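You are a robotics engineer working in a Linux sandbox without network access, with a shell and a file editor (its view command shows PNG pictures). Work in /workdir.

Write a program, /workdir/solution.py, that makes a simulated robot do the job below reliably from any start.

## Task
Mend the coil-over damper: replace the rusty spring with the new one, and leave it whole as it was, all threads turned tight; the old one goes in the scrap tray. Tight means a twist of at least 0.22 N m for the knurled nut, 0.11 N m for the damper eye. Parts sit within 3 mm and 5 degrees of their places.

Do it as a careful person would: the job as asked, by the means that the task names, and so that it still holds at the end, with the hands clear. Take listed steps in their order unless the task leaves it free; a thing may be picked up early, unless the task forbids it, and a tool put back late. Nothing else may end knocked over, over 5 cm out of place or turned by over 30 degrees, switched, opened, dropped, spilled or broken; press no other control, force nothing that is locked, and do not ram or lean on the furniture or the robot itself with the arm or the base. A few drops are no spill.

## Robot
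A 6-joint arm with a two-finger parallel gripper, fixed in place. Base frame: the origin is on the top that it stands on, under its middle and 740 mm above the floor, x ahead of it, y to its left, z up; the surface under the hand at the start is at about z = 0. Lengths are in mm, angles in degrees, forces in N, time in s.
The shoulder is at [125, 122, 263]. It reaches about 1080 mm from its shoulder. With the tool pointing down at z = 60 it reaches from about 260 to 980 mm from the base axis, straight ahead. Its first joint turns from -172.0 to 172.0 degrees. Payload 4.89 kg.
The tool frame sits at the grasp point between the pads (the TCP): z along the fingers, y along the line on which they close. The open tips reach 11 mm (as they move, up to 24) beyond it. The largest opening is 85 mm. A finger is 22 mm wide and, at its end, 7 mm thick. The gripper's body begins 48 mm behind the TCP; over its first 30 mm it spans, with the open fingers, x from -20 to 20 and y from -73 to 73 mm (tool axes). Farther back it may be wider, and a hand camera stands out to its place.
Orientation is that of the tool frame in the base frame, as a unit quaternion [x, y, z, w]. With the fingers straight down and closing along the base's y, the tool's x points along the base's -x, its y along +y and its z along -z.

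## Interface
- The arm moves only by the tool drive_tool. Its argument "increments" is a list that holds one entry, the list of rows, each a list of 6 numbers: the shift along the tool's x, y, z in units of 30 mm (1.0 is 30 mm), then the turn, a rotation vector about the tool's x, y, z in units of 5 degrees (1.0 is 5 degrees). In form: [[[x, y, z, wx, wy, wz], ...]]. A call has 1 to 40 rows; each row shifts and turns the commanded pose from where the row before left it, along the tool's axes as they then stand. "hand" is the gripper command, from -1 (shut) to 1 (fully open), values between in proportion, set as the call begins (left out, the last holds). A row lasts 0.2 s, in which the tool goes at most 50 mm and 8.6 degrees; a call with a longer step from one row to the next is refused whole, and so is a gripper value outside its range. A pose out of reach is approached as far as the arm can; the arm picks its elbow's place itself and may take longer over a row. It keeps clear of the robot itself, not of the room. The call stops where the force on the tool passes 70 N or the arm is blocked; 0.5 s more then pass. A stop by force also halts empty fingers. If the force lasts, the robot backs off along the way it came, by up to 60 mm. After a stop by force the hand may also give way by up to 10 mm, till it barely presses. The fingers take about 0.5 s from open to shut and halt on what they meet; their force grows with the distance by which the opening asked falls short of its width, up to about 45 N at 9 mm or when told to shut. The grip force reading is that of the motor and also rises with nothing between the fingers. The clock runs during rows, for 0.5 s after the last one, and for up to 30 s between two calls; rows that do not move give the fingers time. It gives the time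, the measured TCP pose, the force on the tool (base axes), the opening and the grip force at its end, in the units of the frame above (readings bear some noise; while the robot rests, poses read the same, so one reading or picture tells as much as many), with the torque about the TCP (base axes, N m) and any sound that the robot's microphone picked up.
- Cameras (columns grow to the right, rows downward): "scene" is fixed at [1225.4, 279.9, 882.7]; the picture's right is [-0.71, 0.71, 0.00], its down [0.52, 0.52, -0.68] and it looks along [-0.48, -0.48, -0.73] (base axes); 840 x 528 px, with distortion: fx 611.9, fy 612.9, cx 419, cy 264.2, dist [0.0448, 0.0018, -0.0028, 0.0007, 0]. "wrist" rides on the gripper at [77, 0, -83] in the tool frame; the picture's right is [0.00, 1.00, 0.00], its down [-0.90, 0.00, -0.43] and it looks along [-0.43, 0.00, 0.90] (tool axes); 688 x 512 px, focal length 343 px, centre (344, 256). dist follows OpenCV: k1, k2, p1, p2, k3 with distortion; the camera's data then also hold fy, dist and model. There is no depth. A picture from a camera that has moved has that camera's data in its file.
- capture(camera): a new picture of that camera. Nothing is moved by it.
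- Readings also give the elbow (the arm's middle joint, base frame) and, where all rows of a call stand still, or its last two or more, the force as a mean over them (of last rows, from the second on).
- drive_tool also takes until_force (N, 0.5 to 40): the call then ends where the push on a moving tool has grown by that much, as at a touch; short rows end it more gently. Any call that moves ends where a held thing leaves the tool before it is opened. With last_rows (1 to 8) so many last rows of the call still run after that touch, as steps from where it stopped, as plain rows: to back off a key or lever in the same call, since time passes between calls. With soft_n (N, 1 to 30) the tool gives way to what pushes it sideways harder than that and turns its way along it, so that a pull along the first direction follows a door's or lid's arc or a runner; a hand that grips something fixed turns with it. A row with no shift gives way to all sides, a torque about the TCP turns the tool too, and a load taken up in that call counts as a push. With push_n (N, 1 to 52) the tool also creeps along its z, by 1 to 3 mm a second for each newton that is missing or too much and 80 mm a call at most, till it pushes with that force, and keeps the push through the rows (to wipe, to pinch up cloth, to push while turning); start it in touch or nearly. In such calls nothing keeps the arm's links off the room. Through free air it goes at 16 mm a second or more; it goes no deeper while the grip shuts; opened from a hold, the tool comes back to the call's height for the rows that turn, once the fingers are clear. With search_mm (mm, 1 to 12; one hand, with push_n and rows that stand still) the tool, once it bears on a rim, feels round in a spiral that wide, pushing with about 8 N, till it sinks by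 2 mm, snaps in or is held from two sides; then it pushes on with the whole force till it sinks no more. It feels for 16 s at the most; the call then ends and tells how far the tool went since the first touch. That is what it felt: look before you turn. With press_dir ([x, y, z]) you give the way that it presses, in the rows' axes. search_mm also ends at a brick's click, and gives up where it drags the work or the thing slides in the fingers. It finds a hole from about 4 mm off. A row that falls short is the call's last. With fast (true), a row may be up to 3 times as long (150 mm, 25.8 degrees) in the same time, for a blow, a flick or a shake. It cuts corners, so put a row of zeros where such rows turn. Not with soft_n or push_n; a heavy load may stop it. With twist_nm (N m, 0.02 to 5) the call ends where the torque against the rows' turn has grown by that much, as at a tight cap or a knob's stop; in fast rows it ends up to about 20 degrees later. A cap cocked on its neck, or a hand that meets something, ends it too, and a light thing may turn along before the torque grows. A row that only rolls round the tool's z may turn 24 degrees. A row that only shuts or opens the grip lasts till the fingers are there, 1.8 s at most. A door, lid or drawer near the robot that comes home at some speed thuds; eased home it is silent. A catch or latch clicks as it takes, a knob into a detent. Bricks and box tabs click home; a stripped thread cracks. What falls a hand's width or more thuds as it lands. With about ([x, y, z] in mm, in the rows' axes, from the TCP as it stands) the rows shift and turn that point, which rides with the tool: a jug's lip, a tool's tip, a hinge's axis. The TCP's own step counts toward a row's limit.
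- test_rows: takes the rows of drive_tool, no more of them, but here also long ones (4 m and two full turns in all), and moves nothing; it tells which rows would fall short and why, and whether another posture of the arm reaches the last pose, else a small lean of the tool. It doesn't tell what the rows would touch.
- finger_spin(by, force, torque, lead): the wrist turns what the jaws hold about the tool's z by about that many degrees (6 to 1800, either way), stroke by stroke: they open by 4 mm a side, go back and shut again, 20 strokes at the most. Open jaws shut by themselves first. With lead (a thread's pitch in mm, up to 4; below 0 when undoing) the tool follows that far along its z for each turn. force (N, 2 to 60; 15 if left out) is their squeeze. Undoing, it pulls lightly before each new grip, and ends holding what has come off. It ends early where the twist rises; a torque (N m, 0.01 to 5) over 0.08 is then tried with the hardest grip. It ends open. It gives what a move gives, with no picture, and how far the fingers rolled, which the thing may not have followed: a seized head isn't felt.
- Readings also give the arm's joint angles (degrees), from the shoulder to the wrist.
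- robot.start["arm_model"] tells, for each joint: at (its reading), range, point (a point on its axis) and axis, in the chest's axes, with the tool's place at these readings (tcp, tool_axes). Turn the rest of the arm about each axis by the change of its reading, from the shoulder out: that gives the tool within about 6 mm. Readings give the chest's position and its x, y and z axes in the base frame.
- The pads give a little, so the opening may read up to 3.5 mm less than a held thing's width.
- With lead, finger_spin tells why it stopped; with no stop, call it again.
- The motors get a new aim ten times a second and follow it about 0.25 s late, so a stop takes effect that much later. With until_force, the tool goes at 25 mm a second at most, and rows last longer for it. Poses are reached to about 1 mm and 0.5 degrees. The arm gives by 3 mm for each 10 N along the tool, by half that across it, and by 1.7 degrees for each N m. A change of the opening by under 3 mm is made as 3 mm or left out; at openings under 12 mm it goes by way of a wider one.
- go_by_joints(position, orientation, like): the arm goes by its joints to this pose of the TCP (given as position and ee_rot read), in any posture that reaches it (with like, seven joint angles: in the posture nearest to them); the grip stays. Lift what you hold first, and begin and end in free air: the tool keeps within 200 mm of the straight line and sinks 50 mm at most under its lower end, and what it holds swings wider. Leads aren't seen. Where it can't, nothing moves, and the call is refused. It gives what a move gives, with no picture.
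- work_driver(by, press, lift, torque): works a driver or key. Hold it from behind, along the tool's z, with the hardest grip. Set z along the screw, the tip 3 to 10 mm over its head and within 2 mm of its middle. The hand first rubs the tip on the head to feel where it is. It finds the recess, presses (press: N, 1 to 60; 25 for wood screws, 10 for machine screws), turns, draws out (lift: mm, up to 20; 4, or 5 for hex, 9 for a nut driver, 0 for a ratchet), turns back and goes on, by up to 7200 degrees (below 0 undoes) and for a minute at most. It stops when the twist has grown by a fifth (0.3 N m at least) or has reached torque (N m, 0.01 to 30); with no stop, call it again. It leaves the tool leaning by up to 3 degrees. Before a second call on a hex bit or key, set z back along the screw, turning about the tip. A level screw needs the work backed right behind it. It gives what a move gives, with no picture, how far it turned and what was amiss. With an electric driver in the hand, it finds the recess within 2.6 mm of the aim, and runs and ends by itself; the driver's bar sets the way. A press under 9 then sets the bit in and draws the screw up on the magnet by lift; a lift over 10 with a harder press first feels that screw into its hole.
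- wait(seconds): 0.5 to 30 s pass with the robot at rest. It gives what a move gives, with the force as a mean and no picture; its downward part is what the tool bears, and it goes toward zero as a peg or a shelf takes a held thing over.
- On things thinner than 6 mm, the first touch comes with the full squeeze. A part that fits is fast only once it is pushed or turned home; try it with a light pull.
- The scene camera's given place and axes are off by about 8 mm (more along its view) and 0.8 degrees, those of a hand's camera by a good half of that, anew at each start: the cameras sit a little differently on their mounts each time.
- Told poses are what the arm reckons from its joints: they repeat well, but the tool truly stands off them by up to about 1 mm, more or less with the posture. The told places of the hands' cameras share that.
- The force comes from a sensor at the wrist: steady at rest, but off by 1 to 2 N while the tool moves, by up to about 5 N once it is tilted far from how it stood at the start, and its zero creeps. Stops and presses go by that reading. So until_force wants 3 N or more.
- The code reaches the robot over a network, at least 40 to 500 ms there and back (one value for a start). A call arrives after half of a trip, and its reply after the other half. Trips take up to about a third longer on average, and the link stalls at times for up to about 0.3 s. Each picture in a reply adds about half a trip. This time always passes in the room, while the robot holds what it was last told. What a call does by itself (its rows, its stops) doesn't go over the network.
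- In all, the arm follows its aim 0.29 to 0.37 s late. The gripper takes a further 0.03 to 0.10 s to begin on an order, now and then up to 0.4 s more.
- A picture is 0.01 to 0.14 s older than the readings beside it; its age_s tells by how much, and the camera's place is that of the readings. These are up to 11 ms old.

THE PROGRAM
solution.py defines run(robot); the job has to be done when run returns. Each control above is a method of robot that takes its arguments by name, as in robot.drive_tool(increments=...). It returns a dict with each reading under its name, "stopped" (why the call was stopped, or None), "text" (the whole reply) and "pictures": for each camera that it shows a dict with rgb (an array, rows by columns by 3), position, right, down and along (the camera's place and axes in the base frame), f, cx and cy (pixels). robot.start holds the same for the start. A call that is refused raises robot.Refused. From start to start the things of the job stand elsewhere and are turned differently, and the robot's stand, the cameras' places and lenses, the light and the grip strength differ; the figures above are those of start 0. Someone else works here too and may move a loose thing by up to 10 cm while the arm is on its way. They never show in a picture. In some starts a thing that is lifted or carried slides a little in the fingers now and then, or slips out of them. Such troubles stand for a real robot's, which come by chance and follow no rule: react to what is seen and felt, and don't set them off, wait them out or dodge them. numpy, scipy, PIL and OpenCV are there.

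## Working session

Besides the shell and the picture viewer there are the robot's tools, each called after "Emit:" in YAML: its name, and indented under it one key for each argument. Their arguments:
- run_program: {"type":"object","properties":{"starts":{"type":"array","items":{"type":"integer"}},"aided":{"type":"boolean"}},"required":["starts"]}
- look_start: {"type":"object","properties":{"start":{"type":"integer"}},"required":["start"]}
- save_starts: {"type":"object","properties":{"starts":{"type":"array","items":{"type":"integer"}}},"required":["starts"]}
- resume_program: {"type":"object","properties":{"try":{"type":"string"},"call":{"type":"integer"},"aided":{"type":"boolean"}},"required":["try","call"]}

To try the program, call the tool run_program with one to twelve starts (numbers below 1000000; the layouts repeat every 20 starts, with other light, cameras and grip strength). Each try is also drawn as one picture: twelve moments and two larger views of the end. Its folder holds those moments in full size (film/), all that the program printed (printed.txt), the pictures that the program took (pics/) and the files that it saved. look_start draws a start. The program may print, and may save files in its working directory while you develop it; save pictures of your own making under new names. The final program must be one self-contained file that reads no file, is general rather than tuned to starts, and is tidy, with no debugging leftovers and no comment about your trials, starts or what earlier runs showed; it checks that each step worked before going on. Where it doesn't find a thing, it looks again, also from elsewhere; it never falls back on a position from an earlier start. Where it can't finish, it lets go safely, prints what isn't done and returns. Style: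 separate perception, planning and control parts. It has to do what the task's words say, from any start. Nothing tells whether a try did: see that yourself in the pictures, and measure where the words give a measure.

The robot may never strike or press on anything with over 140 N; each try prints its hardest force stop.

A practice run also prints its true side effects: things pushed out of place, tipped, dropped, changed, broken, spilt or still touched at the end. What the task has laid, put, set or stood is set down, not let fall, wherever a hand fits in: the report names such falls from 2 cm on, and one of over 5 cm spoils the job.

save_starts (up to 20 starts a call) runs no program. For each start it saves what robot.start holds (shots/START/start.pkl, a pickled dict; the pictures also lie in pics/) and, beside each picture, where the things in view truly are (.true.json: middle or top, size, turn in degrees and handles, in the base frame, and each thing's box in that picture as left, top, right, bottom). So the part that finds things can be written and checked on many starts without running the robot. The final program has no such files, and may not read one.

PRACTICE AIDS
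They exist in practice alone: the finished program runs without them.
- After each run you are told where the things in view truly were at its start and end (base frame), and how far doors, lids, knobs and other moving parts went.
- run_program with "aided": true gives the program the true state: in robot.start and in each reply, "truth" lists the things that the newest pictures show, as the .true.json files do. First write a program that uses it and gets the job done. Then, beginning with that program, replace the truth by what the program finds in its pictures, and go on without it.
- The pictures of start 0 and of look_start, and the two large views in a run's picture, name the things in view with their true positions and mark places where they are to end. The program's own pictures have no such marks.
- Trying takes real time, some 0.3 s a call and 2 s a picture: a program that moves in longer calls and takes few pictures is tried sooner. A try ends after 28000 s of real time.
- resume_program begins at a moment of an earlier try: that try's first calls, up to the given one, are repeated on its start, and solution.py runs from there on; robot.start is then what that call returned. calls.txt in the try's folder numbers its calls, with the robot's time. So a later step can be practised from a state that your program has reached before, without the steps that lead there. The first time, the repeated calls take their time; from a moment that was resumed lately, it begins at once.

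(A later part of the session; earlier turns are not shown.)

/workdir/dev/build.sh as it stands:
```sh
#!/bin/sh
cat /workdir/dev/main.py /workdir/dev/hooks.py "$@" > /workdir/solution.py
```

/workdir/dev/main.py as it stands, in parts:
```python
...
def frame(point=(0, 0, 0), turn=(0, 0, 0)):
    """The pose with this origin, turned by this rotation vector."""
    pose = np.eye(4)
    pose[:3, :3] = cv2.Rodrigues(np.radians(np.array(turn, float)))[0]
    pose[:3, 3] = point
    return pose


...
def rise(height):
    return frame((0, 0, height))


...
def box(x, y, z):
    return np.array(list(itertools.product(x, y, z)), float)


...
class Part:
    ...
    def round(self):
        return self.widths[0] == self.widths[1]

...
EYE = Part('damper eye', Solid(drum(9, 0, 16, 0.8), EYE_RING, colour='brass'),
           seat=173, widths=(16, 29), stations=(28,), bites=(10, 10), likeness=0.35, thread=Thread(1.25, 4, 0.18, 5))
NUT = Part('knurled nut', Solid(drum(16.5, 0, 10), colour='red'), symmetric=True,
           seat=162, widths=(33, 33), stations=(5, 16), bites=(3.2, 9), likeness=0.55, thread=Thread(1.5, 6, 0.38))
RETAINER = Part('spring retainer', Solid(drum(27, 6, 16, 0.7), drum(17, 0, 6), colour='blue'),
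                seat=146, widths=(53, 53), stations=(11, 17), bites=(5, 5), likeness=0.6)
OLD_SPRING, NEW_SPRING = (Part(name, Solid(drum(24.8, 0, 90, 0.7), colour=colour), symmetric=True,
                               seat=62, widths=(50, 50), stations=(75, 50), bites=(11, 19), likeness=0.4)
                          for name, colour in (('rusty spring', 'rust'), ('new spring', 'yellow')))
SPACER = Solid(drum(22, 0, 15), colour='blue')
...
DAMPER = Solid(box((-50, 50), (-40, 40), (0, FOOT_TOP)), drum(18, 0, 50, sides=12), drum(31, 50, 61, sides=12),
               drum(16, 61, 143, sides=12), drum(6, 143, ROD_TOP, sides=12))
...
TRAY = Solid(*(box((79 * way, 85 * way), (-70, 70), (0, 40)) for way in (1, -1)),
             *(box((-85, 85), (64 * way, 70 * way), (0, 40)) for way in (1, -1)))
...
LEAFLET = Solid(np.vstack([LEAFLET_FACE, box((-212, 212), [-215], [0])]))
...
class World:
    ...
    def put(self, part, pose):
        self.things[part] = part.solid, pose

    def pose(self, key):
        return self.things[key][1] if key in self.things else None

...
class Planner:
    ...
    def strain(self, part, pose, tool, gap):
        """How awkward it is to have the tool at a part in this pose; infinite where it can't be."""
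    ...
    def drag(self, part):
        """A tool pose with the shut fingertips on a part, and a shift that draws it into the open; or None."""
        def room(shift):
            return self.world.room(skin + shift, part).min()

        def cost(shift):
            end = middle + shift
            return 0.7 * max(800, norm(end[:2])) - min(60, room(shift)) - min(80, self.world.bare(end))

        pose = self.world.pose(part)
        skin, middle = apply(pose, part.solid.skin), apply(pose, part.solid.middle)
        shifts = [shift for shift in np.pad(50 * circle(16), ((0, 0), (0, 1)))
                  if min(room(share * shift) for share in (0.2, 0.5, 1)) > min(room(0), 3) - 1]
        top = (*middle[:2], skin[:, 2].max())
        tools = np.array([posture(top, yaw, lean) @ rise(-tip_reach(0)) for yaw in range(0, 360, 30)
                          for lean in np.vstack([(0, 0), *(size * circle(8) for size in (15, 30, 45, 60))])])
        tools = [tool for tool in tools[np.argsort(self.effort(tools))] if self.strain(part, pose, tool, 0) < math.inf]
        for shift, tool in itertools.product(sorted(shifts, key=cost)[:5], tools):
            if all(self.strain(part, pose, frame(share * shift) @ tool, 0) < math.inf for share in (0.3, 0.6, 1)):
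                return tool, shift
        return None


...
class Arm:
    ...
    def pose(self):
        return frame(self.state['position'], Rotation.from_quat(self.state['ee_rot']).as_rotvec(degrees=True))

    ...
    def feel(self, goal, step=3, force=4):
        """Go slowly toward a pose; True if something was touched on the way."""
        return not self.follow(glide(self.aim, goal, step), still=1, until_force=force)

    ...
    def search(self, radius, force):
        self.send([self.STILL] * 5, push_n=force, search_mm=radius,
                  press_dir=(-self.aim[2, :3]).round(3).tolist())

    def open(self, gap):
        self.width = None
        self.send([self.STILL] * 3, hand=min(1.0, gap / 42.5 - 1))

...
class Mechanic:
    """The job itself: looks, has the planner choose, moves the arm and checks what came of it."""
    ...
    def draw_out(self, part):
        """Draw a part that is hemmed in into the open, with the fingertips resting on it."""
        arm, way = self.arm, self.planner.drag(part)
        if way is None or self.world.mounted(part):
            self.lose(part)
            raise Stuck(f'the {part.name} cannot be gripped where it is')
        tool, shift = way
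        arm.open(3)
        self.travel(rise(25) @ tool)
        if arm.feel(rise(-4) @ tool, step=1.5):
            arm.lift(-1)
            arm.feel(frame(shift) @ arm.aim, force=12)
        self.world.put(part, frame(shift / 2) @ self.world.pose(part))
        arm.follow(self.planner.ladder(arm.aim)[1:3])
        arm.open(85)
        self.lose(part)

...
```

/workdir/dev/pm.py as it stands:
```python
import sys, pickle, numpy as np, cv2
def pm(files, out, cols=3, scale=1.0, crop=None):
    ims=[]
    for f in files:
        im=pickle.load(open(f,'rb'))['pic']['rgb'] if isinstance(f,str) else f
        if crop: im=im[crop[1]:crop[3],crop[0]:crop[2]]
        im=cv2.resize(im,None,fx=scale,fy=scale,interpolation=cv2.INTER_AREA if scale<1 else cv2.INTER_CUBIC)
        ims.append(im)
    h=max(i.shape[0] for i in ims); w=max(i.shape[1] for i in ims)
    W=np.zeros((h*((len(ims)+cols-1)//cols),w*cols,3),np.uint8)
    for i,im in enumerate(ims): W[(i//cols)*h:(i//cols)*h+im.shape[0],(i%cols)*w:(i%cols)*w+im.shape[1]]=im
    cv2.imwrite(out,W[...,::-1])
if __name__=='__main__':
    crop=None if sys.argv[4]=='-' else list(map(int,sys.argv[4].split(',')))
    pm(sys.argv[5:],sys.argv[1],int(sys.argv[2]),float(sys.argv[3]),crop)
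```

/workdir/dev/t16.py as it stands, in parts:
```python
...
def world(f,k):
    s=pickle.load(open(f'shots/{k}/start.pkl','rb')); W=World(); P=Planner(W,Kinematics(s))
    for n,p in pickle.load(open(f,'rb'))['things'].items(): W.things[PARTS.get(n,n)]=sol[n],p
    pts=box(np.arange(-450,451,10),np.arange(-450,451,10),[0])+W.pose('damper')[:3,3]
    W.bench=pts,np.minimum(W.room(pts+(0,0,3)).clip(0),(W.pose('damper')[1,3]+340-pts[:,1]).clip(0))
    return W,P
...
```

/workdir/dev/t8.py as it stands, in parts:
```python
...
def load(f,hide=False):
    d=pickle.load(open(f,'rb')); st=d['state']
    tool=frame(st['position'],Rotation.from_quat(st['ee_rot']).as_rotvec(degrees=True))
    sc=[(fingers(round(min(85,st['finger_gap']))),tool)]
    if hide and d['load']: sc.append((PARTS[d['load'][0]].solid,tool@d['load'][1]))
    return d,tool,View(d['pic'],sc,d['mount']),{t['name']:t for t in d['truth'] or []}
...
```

```bash
cd /workdir && sed -n 326,344p runs/024_start75/log.txt | cut -c1-200; sed -n 364,374p runs/024_start75/log.txt | cut -c1-200; sed -n 492,540p runs/024_start75/log.txt | cut -c1-200; python3 dev/pm.py /tmp/m.png 3 0.75 - runs/024_start75/v036.pkl runs/024_start75/v037.pkl runs/024_start75/v039.pkl runs/024_start75/v040.pkl runs/024_start75/v046.pkl runs/024_start75/v052.pkl
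```

```text
== fit (new spring) at call 206
      #207 t=388.0 rows=6 {} p=[805.6, -154.0, 329.6] yaw=-21.9 lean=[-0.1, 0.2] F=[1.2, 0.2, 0.7] T=0.01 Z=-0.006 gap=84.7 
      #208 picture v035
  settle() -> (<[1010.4, -133.6, -0.0] head -1.3 tilt 0.0>, 0.21) [0.0s]
  settle() -> (<[1092.5, -136.7, -0.0] head -3.4 tilt 0.0>, 0.91) [0.0s]
  find_tray() -> <[1092.5, -136.7, -0.0] head -3.4 tilt 0.0> [0.0s]
  track_tray() -> True [0.1s]
  settle() -> (<[705.0, -321.1, 0.0] head 16.8 tilt 0.0>, 1.00) [0.0s]
== inspect (new spring, [972.6, -200.2, 24.8]) at call 208
      #209 t=391.9 rows=13 {} p=[944.2, -163.5, 124.5] yaw=-92.7 lean=[15.6, -19.7] F=[-0.2, 0.3, 0.6] T=-0.01 Z=-0.006 gap=84.7 
      #210 picture v036
      #211 t=399.7 rows=33 {} p=[926.7, -191.2, 125.0] yaw=117.4 lean=[24.6, -5.2] F=[0.3, 0.4, 1.2] T=0.01 Z=-0.006 gap=84.7 
      #212 picture v037
  settle() -> (<[980.0, -174.9, -0.0] head -0.7 tilt 0.0>, 0.22) [0.0s]
  settle() -> (<[975.0, -240.6, 24.8] head 176.1 tilt 90.0>, 0.74) [0.0s]
  find_body() -> (<[975.0, -240.6, 24.8] head 176.1 tilt 90.0>, 0.74) [0.6s]
  settle() -> (<[974.6, -240.1, 26.2] head 176.5 tilt 92.2>, 0.86) [0.0s]
  inspect(new spring) -> True [0.9s]
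  transfer(new spring) -> None [0.0s]
== inspect (new spring, [972.7, -196.5, 24.8]) at call 221
      #222 t=429.2 rows=13 {} p=[943.6, -160.8, 123.7] yaw=-92.4 lean=[15.6, -19.4] F=[-0.1, -1.2, 1.1] T=0.06 Z=-0.006 gap=85.1 
      #223 picture v039
      #224 t=437.1 rows=33 {} p=[927.1, -187.3, 124.4] yaw=117.3 lean=[24.2, -5.1] F=[0.3, 0.6, 0.8] T=-0.01 Z=-0.006 gap=85.1 
      #225 picture v040
  settle() -> (<[976.7, -175.5, -0.0] head 1.2 tilt 0.0>, 0.20) [0.0s]
  settle() -> (<[974.8, -241.0, 24.8] head 176.4 tilt 90.0>, 0.73) [0.0s]
  find_body() -> (<[974.8, -241.0, 24.8] head 176.4 tilt 90.0>, 0.73) [0.6s]
  settle() -> (<[974.4, -240.6, 26.3] head 175.8 tilt 92.1>, 0.83) [0.0s]
  inspect(new spring) -> True [0.9s]
  transfer(new spring) -> None [0.0s]
== inspect (new spring, [950.7, -189.0, 24.8]) at call 277
      #278 t=591.1 rows=22 {} p=[909.8, -211.9, 124.5] yaw=117.6 lean=[22.0, 11.9] F=[0.2, 0.3, 1.8] T=0.0 Z=-0.006 gap=85.1 
      #279 picture v051
      #280 t=598.2 rows=30 {} p=[910.0, -212.2, 125.0] yaw=-92.4 lean=[21.8, 12.1] F=[0.8, 0.2, 1.8] T=0.06 Z=-0.006 gap=85.1 
      #281 picture v052
  settle() -> (<[951.9, -197.8, -0.0] head 0.7 tilt 0.0>, 0.19) [0.0s]
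  settle() -> (<[947.9, -235.1, 24.8] head 175.1 tilt 90.0>, 0.64) [0.0s]
  find_body() -> (<[947.9, -235.1, 24.8] head 175.1 tilt 90.0>, 0.64) [0.6s]
  settle() -> (<[947.7, -235.3, 25.3] head 174.9 tilt 91.2>, 0.74) [0.0s]
  inspect(new spring) -> True [0.8s]
  transfer(new spring) -> None [0.0s]
== rearrange (new spring) at call 281
  transfer(new spring) -> None [0.1s]
  transfer(new spring) -> Plan(tool=<[949.2, -219.7, 26.7] yaw -95 lean [-1.0, -15.0]> gap=76) [0.2s]
  transfer(new spring) -> Plan(tool=<[949.2, -219.7, 26.7] yaw -95 lean [-1.0, -15.0]> gap=76) [0.2s]
      #282 t=602.2 rows=3 {'hand': 0.7882352941176471} p=[909.7, -212.0, 125.2] yaw=-92.4 lean=[21.8, 12.1] F=[0.77, 0.19, 1.86] T=0.08 Z=-0.006 gap=76.2 
      #283 t=604.2 rows=6 {} p=[948.6, -219.9, 82.7] yaw=-95.1 lean=[-1.6, -14.8] F=[0.1, -0.8, 0.1] T=0.0 Z=-0.006 gap=76.2 
      #284 picture v053
  settle() -> (<[948.2, -234.6, 24.8] head 175.4 tilt 90.0>, 0.69) [0.0s]
  recheck(new spring) -> 0.70 [0.0s]
  transfer(new spring) -> Plan(tool=<[949.4, -219.1, 26.7] yaw -95 lean [-1.0, -15.0]> gap=76) [0.2s]
      #285 t=605.9 rows=2 {} p=[949.2, -219.1, 82.6] yaw=-94.7 lean=[-1.3, -14.8] F=[-0.2, -0.2, 0.5] T=0.0 Z=-0.006 gap=76.2 
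      #286 t=610.7 rows=20 {'until_force': 4} p=[948.8, -218.2, 27.8] yaw=-94.7 lean=[-1.3, -14.8] F=[-0.5, -1.1, 1.1] T=0.03 Z=-0.006 gap=76.2 
      #287 picture v054
  settle() -> (<[948.7, -234.5, 24.8] head 175.5 tilt 90.0>, 0.79) [0.0s]
  recheck(new spring) -> 0.51 [0.0s]
      #288 t=613.0 rows=4 {'hand': -1.0} p=[948.7, -218.1, 28.1] yaw=-94.7 lean=[-1.3, -14.8] F=[-0.49, -0.04, 1.15] T=0.01 Z=-0.006 gap=48.8 
      #289 t=614.6 rows=4 {} p=[949.2, -218.2, 52.3] yaw=-94.7 lean=[-1.4, -14.9] F=[-0.3, -0.3, -2.3] T=-0.02 Z=-0.006 gap=48.8 
      #290 picture v055
  measure_hold(new spring) -> <[72.5, 0.1, -15.6] head -90.0 tilt 75.6> [0.0s]
  check_hold(new spring) -> None [0.0s]
  take(new spring) -> None [0.5s]
  choose(new spring) -> <[584.7, 115.2, 24.8] head -90.0 tilt 90.0> [0.0s]
      #291 t=621.2 rows=27 {} p=[659.3, 116.4, 69.6] yaw=-0.2 lean=[14.5, 0.1] F=[0.1, -0.1, -0.9] T=0.01 Z=-0.006 gap=48.8 
      #292 picture v056
  measure_hold(new spring) -> <[72.6, 0.1, -14.6] head -90.0 tilt 75.8> [0.0s]
  check_hold(new spring) -> None [0.0s]
      #293 t=623.3 rows=5 {} p=[659.1, 116.2, 45.6] yaw=-0.2 lean=[14.5, 0.1] F=[0.5, 0.1, -1.6] T=0.02 Z=-0.006 gap=48.8 
      #294 picture v057
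  measure_hold(new spring) -> <[72.3, 0.1, -14.6] head -90.0 tilt 75.8> [0.0s]
  check_hold(new spring) -> None [0.0s]
      #295 t=624.8 rows=2 {} p=[659.4, 116.2, 45.2] yaw=-0.2 lean=[14.5, 0.1] F=[0.7, 0.0, -1.1] T=0.03 Z=-0.006 gap=48.8 
  carry(new spring) -> None [0.2s]
      #296 t=626.6 rows=5 {'until_force': 4} p=[658.9, 115.3, 34.5] yaw=-0.2 lean=[14.5, 0.1] F=[0.1, 0.7, -1.0] T=-0.01 Z=-0.006 gap=48.8 
      #297 t=628.9 rows=15 {'until_force': 3} p=[659.0, 115.9, 28.4] yaw=-0.2 lean=[14.5, 0.1] F=[0.3, -0.1, -1.3] T=0.03 Z=-0.006 gap=48.8 ["stopped in row 8: the force on the tool changed by as much
  lower(new spring) -> True [0.0s] foot -0.3
      #298 t=630.5 rows=3 {'hand': 0.5247058823529411} p=[659.1, 115.9, 28.4] yaw=-0.1 lean=[14.1, -0.2] F=[0.23, -0.23, 0.58] T=0.05 Z=-0.006 gap=65.1 
      #299 t=632.5 rows=6 {} p=[659.1, 115.9, 86.1] yaw=-0.1 lean=[14.1, -0.2] F=[0.4, -0.2, 0.3] T=0.01 Z=-0.006 gap=65.1 
      #300 picture v058
```

View /tmp/m.png

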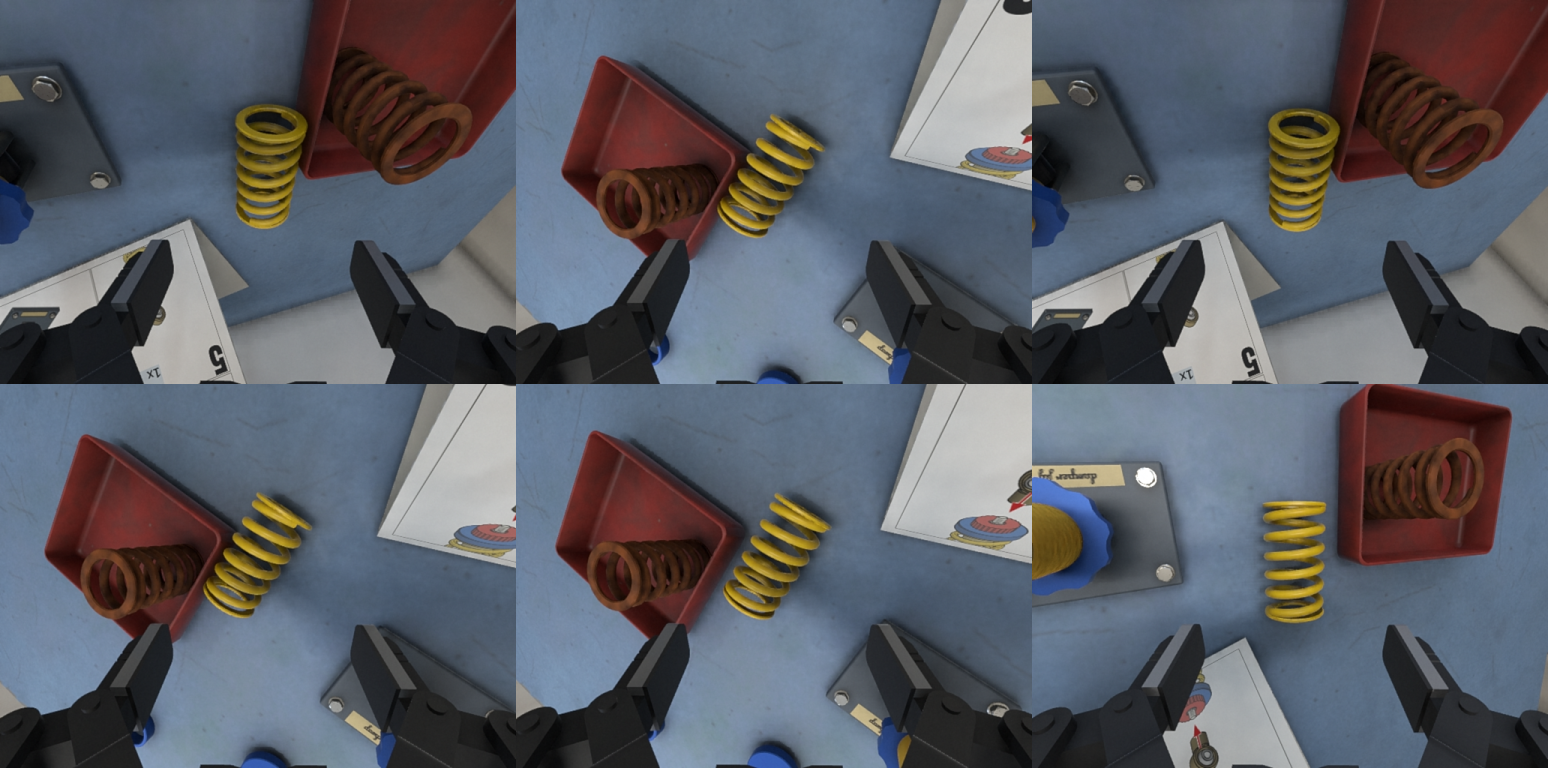

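```bash
cd /workdir && cp dev/main.py dev/main_v7.py && python3 - <<'E'
p='dev/main.py'; s=open(p).read()
old='''        """A tool pose with the shut fingertips on a part, and a shift that draws it into the open; or None."""
'''
new='''        """A tool pose with the shut fingertips on a part's far side, and a shift that draws it clear; or None."""
'''
assert old in s; s=s.replace(old,new)
old='''        for shift, tool in itertools.product(sorted(shifts, key=cost)[:5], tools):
            if all(self.strain(part, pose, frame(share * shift) @ tool, 0) < math.inf for share in (0.3, 0.6, 1)):
                return tool, shift
'''
new='''        for back, shift, tool in itertools.product((0.7, 0), sorted(shifts, key=cost)[:5], tools):
            tool = frame(back * shift * ((skin - middle) @ shift).min() / (shift @ shift)) @ tool
            if all(self.strain(part, pose, frame(share * shift) @ tool, 0) < math.inf for share in (0, 0.3, 0.6, 1)):
                return tool, shift
'''
assert old in s; s=s.replace(old,new)
old='''        if arm.feel(rise(-4) @ tool, step=1.5):
'''
new='''        if arm.feel(rise(-7) @ tool, step=1.5):
'''
assert old in s; s=s.replace(old,new)
open(p,'w').write(s)
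E
cat > dev/mkresume.py <<'E'
"""mkresume.py PKL START 'steps' -> dev/resume.py : harness that sets the world from a logged picture"""
import sys,pickle,numpy as np
d=pickle.load(open(sys.argv[1],'rb')); st=pickle.load(open(f'shots/{int(sys.argv[2])%20}/start.pkl','rb'))
things={k:np.round(v,4).tolist() for k,v in d['things'].items()}
open('dev/resume.py','w').write(f'''

def _resumed(robot):
    robot.start.setdefault('arm_model', {st['arm_model']!r})
    m = Mechanic(robot); m.mount = np.array({np.round(d['mount'],6).tolist()})
    parts = {{p.name: p for p in (EYE, NUT, RETAINER, OLD_SPRING, NEW_SPRING)}}
    solids = {{'damper': DAMPER, 'tray': TRAY, 'leaflet': LEAFLET, 'spacer': SPACER}}
    for k, v in {things!r}.items():
        if k in parts: m.world.put(parts[k], np.array(v))
        else: m.world.things[k] = solids[k], np.array(v)
    line = np.arange(-450, 451, 10); pts = box(line, line, [0]) + (*m.world.pose('damper')[:2, 3], 0)
    m.world.bench = pts, np.where((pts[:, 0] > 520) & (pts[:, 1] < 180) & (pts[:, 1] > -300), 100., 0.)
    {sys.argv[3]}
_run = _resumed
''')
E
python3 dev/mkresume.py runs/024_start75/v037.pkl 75 "m.last_seen[NEW_SPRING] = np.array([972., -200, 25]); print(m.persist(m.fit, NEW_SPRING))" && sh dev/build.sh dev/resume.py && python3 -c "import ast;ast.parse(open('/workdir/solution.py').read())"
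```

```text
(no output)
```

Emit:
resume_program:
  try: "024_start75"
  call: 212
  aided: true

```text
start 75: the program ran to its end; ended at 613 s after 79 calls; force stops 0; side effects: none; picture: runs/025_start75/film.png
truly, at the start (base frame, mm): new spring middle [890.0, -174.0, 45.0], turned 108.0 degrees; spring retainer middle [810.0, -155.0, 154.0], turned 180.0 degrees; knurled nut middle [810.0, -155.0, 167.0], turned 180.0 degrees; damper eye middle [810.0, -155.0, 194.0], turned 180.0 degrees; rusty spring middle [810.0, -155.0, 107.0], turned 180.0 degrees; scrap tray top [1030.0, -155.0, 4.0], turned 180.0 degrees
truly, at the end (base frame, mm): 
True
```

```bash
cd /workdir && grep -n "^==\|!!\|drag(\|inspect(\|until_force': 12\|fit(" runs/025_start75/log.txt | cut -c1-260
```

```text
1:== fit (new spring) at call 0
7:== inspect (new spring, [971.2, -190.6, 24.8]) at call 2
16:  inspect(new spring) -> True [1.1s] TRUE [978.0, -196.0, 24.0] yaw -3.0 tilt 90 err [-0.0, 0.4, 0.8]
18:== rearrange (new spring) at call 6
21:== draw_out (new spring) at call 6
22:  drag(new spring) -> (<[995.9, -205.6, 72.4] yaw -90 lean [15.0, -0.0]>, [-46.2, 19.1, 0.0]) [0.9s]
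35:== inspect (new spring, [974.5, -197.1, 24.8]) at call 13
44:  inspect(new spring) -> True [1.1s] TRUE [978.0, -196.0, 24.0] yaw -3.0 tilt 90 err [-0.1, 0.4, 0.8]
46:== rearrange (new spring) at call 17
49:== draw_out (new spring) at call 17
50:  drag(new spring) -> (<[995.5, -205.5, 72.4] yaw -90 lean [15.0, -0.0]>, [-46.2, 19.1, 0.0]) [0.8s]
55:      #22 t=475.9 rows=18 {'until_force': 12} p=[949.2, -187.0, 67.0] yaw=-90.2 lean=[15.1, 0.3] F=[1.9, -1.1, 4.4] T=0.03 Z=0.000 gap=2.2 
65:== inspect (new spring, [933.6, -176.6, 24.8]) at call 26
74:  inspect(new spring) -> True [1.1s] TRUE [932.0, -178.0, 24.0] yaw -3.0 tilt 90 err [0.2, 0.9, 0.8]
76:== rearrange (new spring) at call 30
172:  fit(new spring) -> None [11.3s] TRUE [811.0, -156.0, 107.0] yaw -61.0 tilt 180 err [-1.3, 1.2, 0.7]
```

```bash
cd /workdir && sed -n 22,34p runs/025_start75/log.txt | cut -c1-260; sed -n 50,60p runs/025_start75/log.txt | cut -c1-260
```

```text
  drag(new spring) -> (<[995.9, -205.6, 72.4] yaw -90 lean [15.0, -0.0]>, [-46.2, 19.1, 0.0]) [0.9s]
      #7 t=422.4 rows=3 {'hand': -0.9294117647058824} p=[925.9, -181.5, 125.4] yaw=117.7 lean=[24.5, -4.8] F=[-0.12, 0.24, 1.46] T=0.01 Z=0.000 gap=3.0 
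      #8 t=429.4 rows=30 {} p=[995.6, -205.4, 97.7] yaw=-90.2 lean=[15.3, 0.3] F=[0.3, -0.6, 1.0] T=0.04 Z=0.000 gap=2.2 
      #9 t=434.8 rows=23 {'until_force': 4} p=[995.6, -205.2, 66.7] yaw=-90.2 lean=[15.3, 0.3] F=[0.5, 0.9, 4.1] T=-0.01 Z=0.000 gap=2.2 
      #10 t=436.0 rows=2 {} p=[995.6, -205.2, 115.3] yaw=-90.2 lean=[15.2, 0.2] F=[0.1, 0.0, 0.1] T=0.0 Z=0.000 gap=2.2 
      #11 t=438.0 rows=3 {'hand': 1.0} p=[995.6, -205.2, 115.2] yaw=-90.2 lean=[15.2, 0.2] F=[0.23, -0.09, -0.16] T=0.0 Z=0.000 gap=85.1 
  draw_out(new spring) -> None [1.0s]
  rearrange(new spring) -> None [2.1s]
      #12 t=441.5 rows=13 {} p=[804.8, -157.2, 330.5] yaw=-22.3 lean=[0.1, 0.4] F=[0.8, -0.3, 0.3] T=-0.02 Z=0.000 gap=85.1 
      #13 picture v004
  settle() -> (<[1092.8, -136.6, -0.0] head -3.3 tilt 0.0>, 0.91) [0.0s]
  track_tray() -> False [0.0s]
  settle() -> (<[704.8, -320.9, 0.0] head 16.8 tilt 0.0>, 1.00) [0.0s]
  drag(new spring) -> (<[995.5, -205.5, 72.4] yaw -90 lean [15.0, -0.0]>, [-46.2, 19.1, 0.0]) [0.8s]
      #18 t=458.3 rows=3 {'hand': -0.9294117647058824} p=[928.6, -187.6, 125.0] yaw=117.3 lean=[24.4, -5.0] F=[-0.02, 0.12, 1.68] T=0.05 Z=0.000 gap=3.0 
      #19 t=465.0 rows=29 {} p=[994.7, -205.8, 97.4] yaw=-90.2 lean=[15.1, 0.3] F=[0.3, -0.1, 0.9] T=0.03 Z=0.000 gap=3.0 
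      #20 t=470.4 rows=23 {'until_force': 4} p=[994.7, -206.1, 67.3] yaw=-90.2 lean=[15.1, 0.3] F=[0.1, -0.2, 2.6] T=0.02 Z=0.000 gap=2.2 ["stopped in row 23: the force on the tool changed by as much as was asked; the commanded pose now lies on the row's line,
      #21 t=471.5 rows=1 {} p=[994.8, -206.1, 67.1] yaw=-90.2 lean=[15.1, 0.3] F=[0.2, 0.0, 4.0] T=0.02 Z=0.000 gap=2.2 
      #22 t=475.9 rows=18 {'until_force': 12} p=[949.2, -187.0, 67.0] yaw=-90.2 lean=[15.1, 0.3] F=[1.9, -1.1, 4.4] T=0.03 Z=0.000 gap=2.2 
      #23 t=477.1 rows=2 {} p=[949.0, -186.9, 116.0] yaw=-90.2 lean=[15.1, 0.3] F=[0.7, -0.1, 0.2] T=0.01 Z=0.000 gap=3.0 
      #24 t=479.0 rows=3 {'hand': 1.0} p=[949.1, -186.9, 116.1] yaw=-90.2 lean=[15.1, 0.3] F=[0.34, -0.22, 0.17] T=0.0 Z=0.000 gap=85.1 
  draw_out(new spring) -> None [0.9s]
  rearrange(new spring) -> None [2.0s]
      #25 t=482.2 rows=12 {} p=[805.4, -156.6, 330.0] yaw=-22.1 lean=[-0.0, -0.2] F=[0.4, 0.3, -0.1] T=-0.01 Z=0.000 gap=85.1 
```

```bash
cd /workdir && sed -i 's/if arm.feel(rise(-7) @ tool, step=1.5):/if arm.feel(rise(-9) @ tool, step=1.5):/' dev/main.py && python3 - <<'E'
import ast,re,collections
src=open('/workdir/dev/main.py').read()
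t=ast.parse(src)
names=collections.Counter(re.findall(r'[A-Za-z_]\w*',src))
defs=[]
for n in ast.walk(t):
    if isinstance(n,(ast.FunctionDef,ast.ClassDef)): defs.append(n.name)
    if isinstance(n,ast.Name) and isinstance(n.ctx,ast.Store): defs.append(n.id)
    if isinstance(n,ast.Attribute) and isinstance(n.ctx,ast.Store): defs.append(n.attr)
    if isinstance(n,(ast.Import,ast.ImportFrom)): defs+= [a.asname or a.name for a in n.names]
print('once only:',sorted({d for d in defs if names[d]<2}))
# unused locals/args
for f in ast.walk(t):
    if isinstance(f,ast.FunctionDef):
        loads={n.id for n in ast.walk(f) if isinstance(n,ast.Name) and isinstance(n.ctx,ast.Load)}
        st={n.id for n in ast.walk(f) if isinstance(n,ast.Name) and isinstance(n.ctx,ast.Store)}|{a.arg for a in f.args.args}
        u=st-loads-{'_','self'}
        if u: print(f.name,u)
print('long',[i+1 for i,l in enumerate(src.split('\n')) if len(l)>120])
print([l.strip() for l in src.split('\n') if re.search(r'truth|debug|trial|open\(.*[\'"]|pickle|TODO|start \d',l)])
E
grep -n "print(" dev/main.py; python3 -m pyflakes dev/main.py 2>&1 | head -3
```

```text
once only: ['run']
long []
[]
1444:            return print(f'The {part.name} has fallen into the tray and is left as it lies.')
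1497:        print(f'The {part.name} is tight, but points {abs(error):.0f} degrees off its former direction.')
1535:                print(f'Setback: {error}.')
1557:    print(f'Not done: {"; ".join(undone)}.' if undone else 'The damper is mended and the rusty spring is scrapped.')
python3.13: No module named pyflakes
```

```bash
cd /workdir && grep -n "^==\|!!" runs/024_start77/log.txt; grep -n "^==\|!!" runs/024_start69/log.txt; cat dev/drops.py
```

```text
1:== survey () at call 0
34:== remove (damper eye) at call 17
42:== unscrew (damper eye) at call 21
124:== remove (knurled nut) at call 88
132:== unscrew (knurled nut) at call 92
189:  !! carry: the part slipped out of the fingers
190:  !! remove: the part slipped out of the fingers
191:== recover () at call 143
196:== remove (knurled nut) at call 147
204:== inspect (knurled nut, [557.2, -650.8, 5.0]) at call 149
215:== remove (spring retainer) at call 153
255:== scrap (rusty spring) at call 172
301:== fit (new spring) at call 193
341:== fit (spring retainer) at call 213
380:== fit (knurled nut) at call 232
435:  !! fit: the knurled nut finds no thread this way up
436:== recover () at call 260
441:== fit (knurled nut) at call 263
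443:== rearrange (knurled nut) at call 263
488:== rearrange (knurled nut) at call 282
530:== rearrange (knurled nut) at call 301
662:== fit (damper eye) at call 391
1:== survey () at call 0
34:== remove (damper eye) at call 17
42:== unscrew (damper eye) at call 21
124:== remove (knurled nut) at call 88
132:== unscrew (knurled nut) at call 92
189:  !! carry: the part slipped out of the fingers
190:  !! remove: the part slipped out of the fingers
191:== recover () at call 143
196:== remove (knurled nut) at call 147
202:== inspect (knurled nut, [766.8, -65.0, 5.0]) at call 149
213:== remove (spring retainer) at call 153
253:== scrap (rusty spring) at call 172
303:== fit (new spring) at call 193
343:== fit (spring retainer) at call 213
382:== fit (knurled nut) at call 232
475:== fit (damper eye) at call 303


# ---- deliberate drops, to exercise the recoveries (development only)
_carry = Mechanic.carry; _done = {}; _rng = []
def _carry2(s, goal, lift):
    if not _rng: _rng.append(np.random.default_rng(int(abs(np.sum(s.robot.start['pictures']['wrist']['rgb'][::50, ::50].astype(int))))))
    rng = _rng[0]; part = s.load[0]; key = part.name, _STEP[0]
    if key not in _done:
        _done[key] = rng.random() < PDROP
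        if _done[key]:
            path = s.planner.route(s.arm.aim, rise(lift + SAG) @ goal @ inv(s.load[1]), s.arm.gap, s.load)
            s.arm.fly(path[:max(1, int(len(path) * rng.random()))])
            s.arm.send([[0, 0, 0, 0, rng.choice([-1, 1]) * rng.random() * 1.5, 0]] * 2)
            _log(f'  ** DROP {part.name} foot {s.foot():.0f} at {np.round(s.arm.aim[:3, 3])}'); print('DROP', part.name, round(s.foot()))
            s.arm.open(s.arm.gap + 8)
            raise Setback('the part slipped out of the fingers')
    return _carry(s, goal, lift)
Mechanic.carry = _carry2
_STEP = ['']; _persist = Mechanic.persist
def _persist2(s, step, *a): _STEP[0] = 'fit' if step.__func__ in (Mechanic.fit, Mechanic.fit_in_line) else 'off'; return _persist(s, step, *a)
Mechanic.persist = _persist2
PDROP = 0.35
```

```bash
cd /workdir && cp dev/main.py solution.py && cp dev/main.py dev/main_v8.py && python3 -c "import solution" && md5sum solution.py
```

```text
0093288067be37bd7686859e7351a9d4  solution.py
```

Emit:
run_program:
  starts: [79,80,81,82,83,84,85,86,87,88,89,90]
  aided: false

```text
start 79: the program ran to its end; ended at 716 s after 396 calls; force stops 0; side effects: none; picture: runs/026_start79/film.png
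truly, at the start (base frame, mm): new spring middle [814.0, -69.0, 45.0], turned -93.0 degrees; spring retainer middle [760.0, -255.0, 154.0], turned 180.0 degrees; knurled nut middle [760.0, -255.0, 167.0], turned 180.0 degrees; damper eye middle [760.0, -255.0, 194.0], turned 180.0 degrees; rusty spring middle [760.0, -255.0, 107.0], turned 180.0 degrees; scrap tray top [980.0, -255.0, 4.0], turned 180.0 degrees
truly, at the end (base frame, mm): new spring middle [760.0, -254.0, 107.0], turned -104.0 degrees; spring retainer middle [760.0, -255.0, 154.0], turned -180.0 degrees; knurled nut middle [760.0, -255.0, 167.0], turned -42.0 degrees; damper eye middle [760.0, -255.0, 194.0], turned 178.0 degrees; rusty spring middle [981.0, -255.0, 49.0], turned -179.0 degrees
The damper is mended and the rusty spring is scrapped.

start 80: the program ran to its end; ended at 687 s after 406 calls; force stops 0; side effects: none; picture: runs/026_start80/film.png
truly, at the start (base frame, mm): new spring middle [620.0, -234.0, 45.0], turned -122.0 degrees; spring retainer middle [810.0, -155.0, 154.0], turned 180.0 degrees; knurled nut middle [810.0, -155.0, 167.0], turned 180.0 degrees; damper eye middle [810.0, -155.0, 194.0], turned 180.0 degrees; rusty spring middle [810.0, -155.0, 107.0], turned 180.0 degrees; scrap tray top [1030.0, -155.0, 4.0], turned 180.0 degrees
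truly, at the end (base frame, mm): new spring middle [810.0, -155.0, 107.0], turned -118.0 degrees; spring retainer middle [810.0, -155.0, 154.0], turned 166.0 degrees; knurled nut middle [810.0, -155.0, 167.0], turned -78.0 degrees; damper eye middle [810.0, -155.0, 194.0], turned 4.0 degrees; rusty spring middle [1008.0, -154.0, 49.0], turned 179.0 degrees; scrap tray top [1030.0, -155.0, 4.0], turned 180.0 degrees
The damper is mended and the rusty spring is scrapped.

start 81: the program ran to its end; ended at 701 s after 392 calls; force stops 0; side effects: none; picture: runs/026_start81/film.png
truly, at the start (base frame, mm): new spring middle [873.0, -232.0, 45.0], turned 87.0 degrees; spring retainer middle [810.0, -155.0, 154.0], turned 180.0 degrees; knurled nut middle [810.0, -155.0, 167.0], turned -180.0 degrees; damper eye middle [810.0, -155.0, 194.0], turned 180.0 degrees; rusty spring middle [810.0, -155.0, 107.0], turned 180.0 degrees; scrap tray top [1030.0, -155.0, 4.0], turned 180.0 degrees
truly, at the end (base frame, mm): new spring middle [810.0, -155.0, 107.0], turned 58.0 degrees; spring retainer middle [810.0, -155.0, 154.0], turned 166.0 degrees; knurled nut middle [810.0, -155.0, 167.0], turned -83.0 degrees; damper eye middle [810.0, -155.0, 194.0], turned -177.0 degrees; rusty spring middle [1009.0, -152.0, 49.0], turned 180.0 degrees; scrap tray top [1030.0, -155.0, 4.0], turned -180.0 degrees
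Setback: the part slipped out of the fingers.
The damper is mended and the rusty spring is scrapped.

start 82: the program ran to its end; ended at 696 s after 392 calls; force stops 0; side effects: none; picture: runs/026_start82/film.png
truly, at the start (base frame, mm): new spring middle [726.0, -62.0, 45.0], turned -7.0 degrees; spring retainer middle [810.0, -155.0, 154.0], turned 180.0 degrees; knurled nut middle [810.0, -155.0, 167.0], turned -180.0 degrees; damper eye middle [810.0, -155.0, 194.0], turned 180.0 degrees; rusty spring middle [810.0, -155.0, 107.0], turned 180.0 degrees; scrap tray top [1030.0, -155.0, 4.0], turned 180.0 degrees
truly, at the end (base frame, mm): new spring middle [811.0, -156.0, 107.0], turned -16.0 degrees; spring retainer middle [810.0, -155.0, 154.0], turned 175.0 degrees; knurled nut middle [810.0, -155.0, 167.0], turned -95.0 degrees; damper eye middle [810.0, -155.0, 194.0], turned -180.0 degrees; rusty spring middle [1008.0, -154.0, 49.0], turned 180.0 degrees
The damper is mended and the rusty spring is scrapped.

start 83: the program ran to its end; ended at 820 s after 391 calls; force stops 0; side effects: none; picture: runs/026_start83/film.png
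truly, at the start (base frame, mm): new spring middle [688.0, -204.0, 45.0], turned 62.0 degrees; spring retainer middle [810.0, -205.0, 154.0], turned 180.0 degrees; knurled nut middle [810.0, -205.0, 167.0], turned -180.0 degrees; damper eye middle [810.0, -205.0, 194.0], turned 180.0 degrees; rusty spring middle [810.0, -205.0, 107.0], turned 180.0 degrees; scrap tray top [1030.0, -205.0, 4.0], turned 180.0 degrees
truly, at the end (base frame, mm): new spring middle [810.0, -204.0, 107.0], turned 65.0 degrees; spring retainer middle [810.0, -205.0, 154.0], turned 164.0 degrees; knurled nut middle [810.0, -205.0, 167.0], turned -57.0 degrees; damper eye middle [810.0, -205.0, 194.0], turned 180.0 degrees; rusty spring middle [1010.0, -205.0, 49.0], turned -163.0 degrees; scrap tray top [1030.0, -205.0, 4.0], turned 180.0 degrees
The damper is mended and the rusty spring is scrapped.

start 84: the program ran to its end; ended at 703 s after 390 calls; force stops 0; side effects: none; picture: runs/026_start84/film.png
truly, at the start (base frame, mm): new spring middle [574.0, -364.0, 45.0], turned 57.0 degrees; spring retainer middle [760.0, -155.0, 154.0], turned 180.0 degrees; knurled nut middle [760.0, -155.0, 167.0], turned -180.0 degrees; damper eye middle [760.0, -155.0, 194.0], turned 180.0 degrees; rusty spring middle [760.0, -155.0, 107.0], turned 180.0 degrees; scrap tray top [980.0, -155.0, 4.0], turned 180.0 degrees
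truly, at the end (base frame, mm): new spring middle [760.0, -154.0, 107.0], turned 61.0 degrees; spring retainer middle [760.0, -155.0, 154.0], turned 165.0 degrees; knurled nut middle [760.0, -155.0, 167.0], turned -59.0 degrees; damper eye middle [760.0, -155.0, 194.0], turned 180.0 degrees; rusty spring middle [982.0, -157.0, 49.0], turned -180.0 degrees
The damper is mended and the rusty spring is scrapped.

start 85: the program ran to its end; ended at 829 s after 403 calls; force stops 0; side effects: none; picture: runs/026_start85/film.png
truly, at the start (base frame, mm): new spring middle [680.0, -186.0, 45.0], turned 88.0 degrees; spring retainer middle [810.0, -155.0, 154.0], turned 180.0 degrees; knurled nut middle [810.0, -155.0, 167.0], turned -180.0 degrees; damper eye middle [810.0, -155.0, 194.0], turned 180.0 degrees; rusty spring middle [810.0, -155.0, 107.0], turned 180.0 degrees; scrap tray top [1030.0, -155.0, 4.0], turned 180.0 degrees
truly, at the end (base frame, mm): new spring middle [811.0, -156.0, 107.0], turned 89.0 degrees; spring retainer middle [810.0, -155.0, 154.0], turned -180.0 degrees; knurled nut middle [810.0, -155.0, 167.0], turned -76.0 degrees; damper eye middle [810.0, -155.0, 194.0], turned 180.0 degrees; rusty spring middle [1006.0, -156.0, 49.0], turned -179.0 degrees; leaflet middle [712.0, -404.0, 133.0], turned -165.0 degrees
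The damper is mended and the rusty spring is scrapped.

start 86: the program ran to its end; ended at 810 s after 414 calls; force stops 0; side effects: none; picture: runs/026_start86/film.png
truly, at the start (base frame, mm): new spring middle [652.0, -124.0, 45.0], turned 157.0 degrees; spring retainer middle [810.0, -155.0, 154.0], turned 180.0 degrees; knurled nut middle [810.0, -155.0, 167.0], turned -180.0 degrees; damper eye middle [810.0, -155.0, 194.0], turned 180.0 degrees; rusty spring middle [810.0, -155.0, 107.0], turned 180.0 degrees; scrap tray top [1030.0, -155.0, 4.0], turned 180.0 degrees
truly, at the end (base frame, mm): new spring middle [811.0, -155.0, 107.0], turned 144.0 degrees; spring retainer middle [810.0, -155.0, 154.0], turned -179.0 degrees; knurled nut middle [810.0, -155.0, 167.0], turned -93.0 degrees; damper eye middle [810.0, -155.0, 194.0], turned -178.0 degrees; rusty spring middle [1008.0, -157.0, 49.0], turned -180.0 degrees
Setback: the part slipped out of the fingers.
The damper is mended and the rusty spring is scrapped.

start 87: the program ran to its end; ended at 753 s after 414 calls; force stops 0; side effects: none; picture: runs/026_start87/film.png
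truly, at the start (base frame, mm): new spring middle [631.0, -202.0, 45.0], turned 86.0 degrees; spring retainer middle [760.0, -155.0, 154.0], turned 180.0 degrees; knurled nut middle [760.0, -155.0, 167.0], turned -180.0 degrees; damper eye middle [760.0, -155.0, 194.0], turned 180.0 degrees; rusty spring middle [760.0, -155.0, 107.0], turned 180.0 degrees; scrap tray top [980.0, -155.0, 4.0], turned 180.0 degrees
truly, at the end (base frame, mm): new spring middle [759.0, -155.0, 107.0], turned 86.0 degrees; spring retainer middle [760.0, -155.0, 154.0], turned 164.0 degrees; knurled nut middle [760.0, -155.0, 167.0], turned -82.0 degrees; damper eye middle [760.0, -155.0, 194.0], turned 180.0 degrees; rusty spring middle [980.0, -156.0, 49.0], turned -180.0 degrees
Setback: the part slipped out of the fingers.
The damper is mended and the rusty spring is scrapped.

start 88: the program ran to its end; ended at 738 s after 384 calls; force stops 0; side effects: none; picture: runs/026_start88/film.png
truly, at the start (base frame, mm): new spring middle [265.0, -485.0, 45.0], turned -49.0 degrees; spring retainer middle [463.0, -682.0, 154.0], turned 135.0 degrees; knurled nut middle [463.0, -682.0, 167.0], turned 135.0 degrees; damper eye middle [463.0, -682.0, 194.0], turned 135.0 degrees; rusty spring middle [463.0, -682.0, 107.0], turned 135.0 degrees; scrap tray top [619.0, -838.0, 4.0], turned 135.0 degrees
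truly, at the end (base frame, mm): new spring middle [463.0, -683.0, 107.0], turned -61.0 degrees; spring retainer middle [463.0, -682.0, 154.0], turned 140.0 degrees; knurled nut middle [463.0, -682.0, 167.0], turned -160.0 degrees; damper eye middle [463.0, -682.0, 194.0], turned 138.0 degrees; rusty spring middle [621.0, -840.0, 49.0], turned 164.0 degrees
Setback: the part slipped out of the fingers.
The damper is mended and the rusty spring is scrapped.

start 89: the program ran to its end; ended at 978 s after 500 calls; force stops 0; side effects: none; picture: runs/026_start89/film.png
truly, at the start (base frame, mm): new spring middle [856.0, -249.0, 45.0], turned -123.0 degrees; spring retainer middle [810.0, -155.0, 154.0], turned 180.0 degrees; knurled nut middle [810.0, -155.0, 167.0], turned -180.0 degrees; damper eye middle [810.0, -155.0, 194.0], turned 180.0 degrees; rusty spring middle [810.0, -155.0, 107.0], turned 180.0 degrees; scrap tray top [1030.0, -155.0, 4.0], turned 180.0 degrees
truly, at the end (base frame, mm): new spring middle [811.0, -155.0, 107.0], turned -120.0 degrees; spring retainer middle [810.0, -155.0, 154.0], turned 165.0 degrees; knurled nut middle [810.0, -155.0, 167.0], turned -87.0 degrees; damper eye middle [810.0, -155.0, 194.0], turned -179.0 degrees; rusty spring middle [1008.0, -130.0, 49.0], turned 170.0 degrees; scrap tray top [1031.0, -132.0, 4.0], turned 169.0 degrees
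Setback: the new spring has slid too far in the fingers.
Setback: the part slipped out of the fingers.
Setback: the part slipped out of the fingers.
Setback: the part slipped out of the fingers.
Setback: the fingers did not get to the new spring.
Setback: the part slipped out of the fingers.
The damper is mended and the rusty spring is scrapped.

start 90: the program ran to its end; ended at 758 s after 408 calls; force stops 0; side effects: none; picture: runs/026_start90/film.png
truly, at the start (base frame, mm): new spring middle [602.0, -58.0, 45.0], turned 106.0 degrees; spring retainer middle [810.0, -155.0, 154.0], turned 180.0 degrees; knurled nut middle [810.0, -155.0, 167.0], turned 180.0 degrees; damper eye middle [810.0, -155.0, 194.0], turned 180.0 degrees; rusty spring middle [810.0, -155.0, 107.0], turned 180.0 degrees; scrap tray top [1030.0, -155.0, 4.0], turned 180.0 degrees
truly, at the end (base frame, mm): new spring middle [811.0, -155.0, 107.0], turned 93.0 degrees; spring retainer middle [810.0, -155.0, 154.0], turned 165.0 degrees; knurled nut middle [810.0, -155.0, 167.0], turned -75.0 degrees; damper eye middle [810.0, -155.0, 194.0], turned -179.0 degrees; rusty spring middle [1005.0, -157.0, 49.0], turned -180.0 degrees
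The damper is mended and the rusty spring is scrapped.
```

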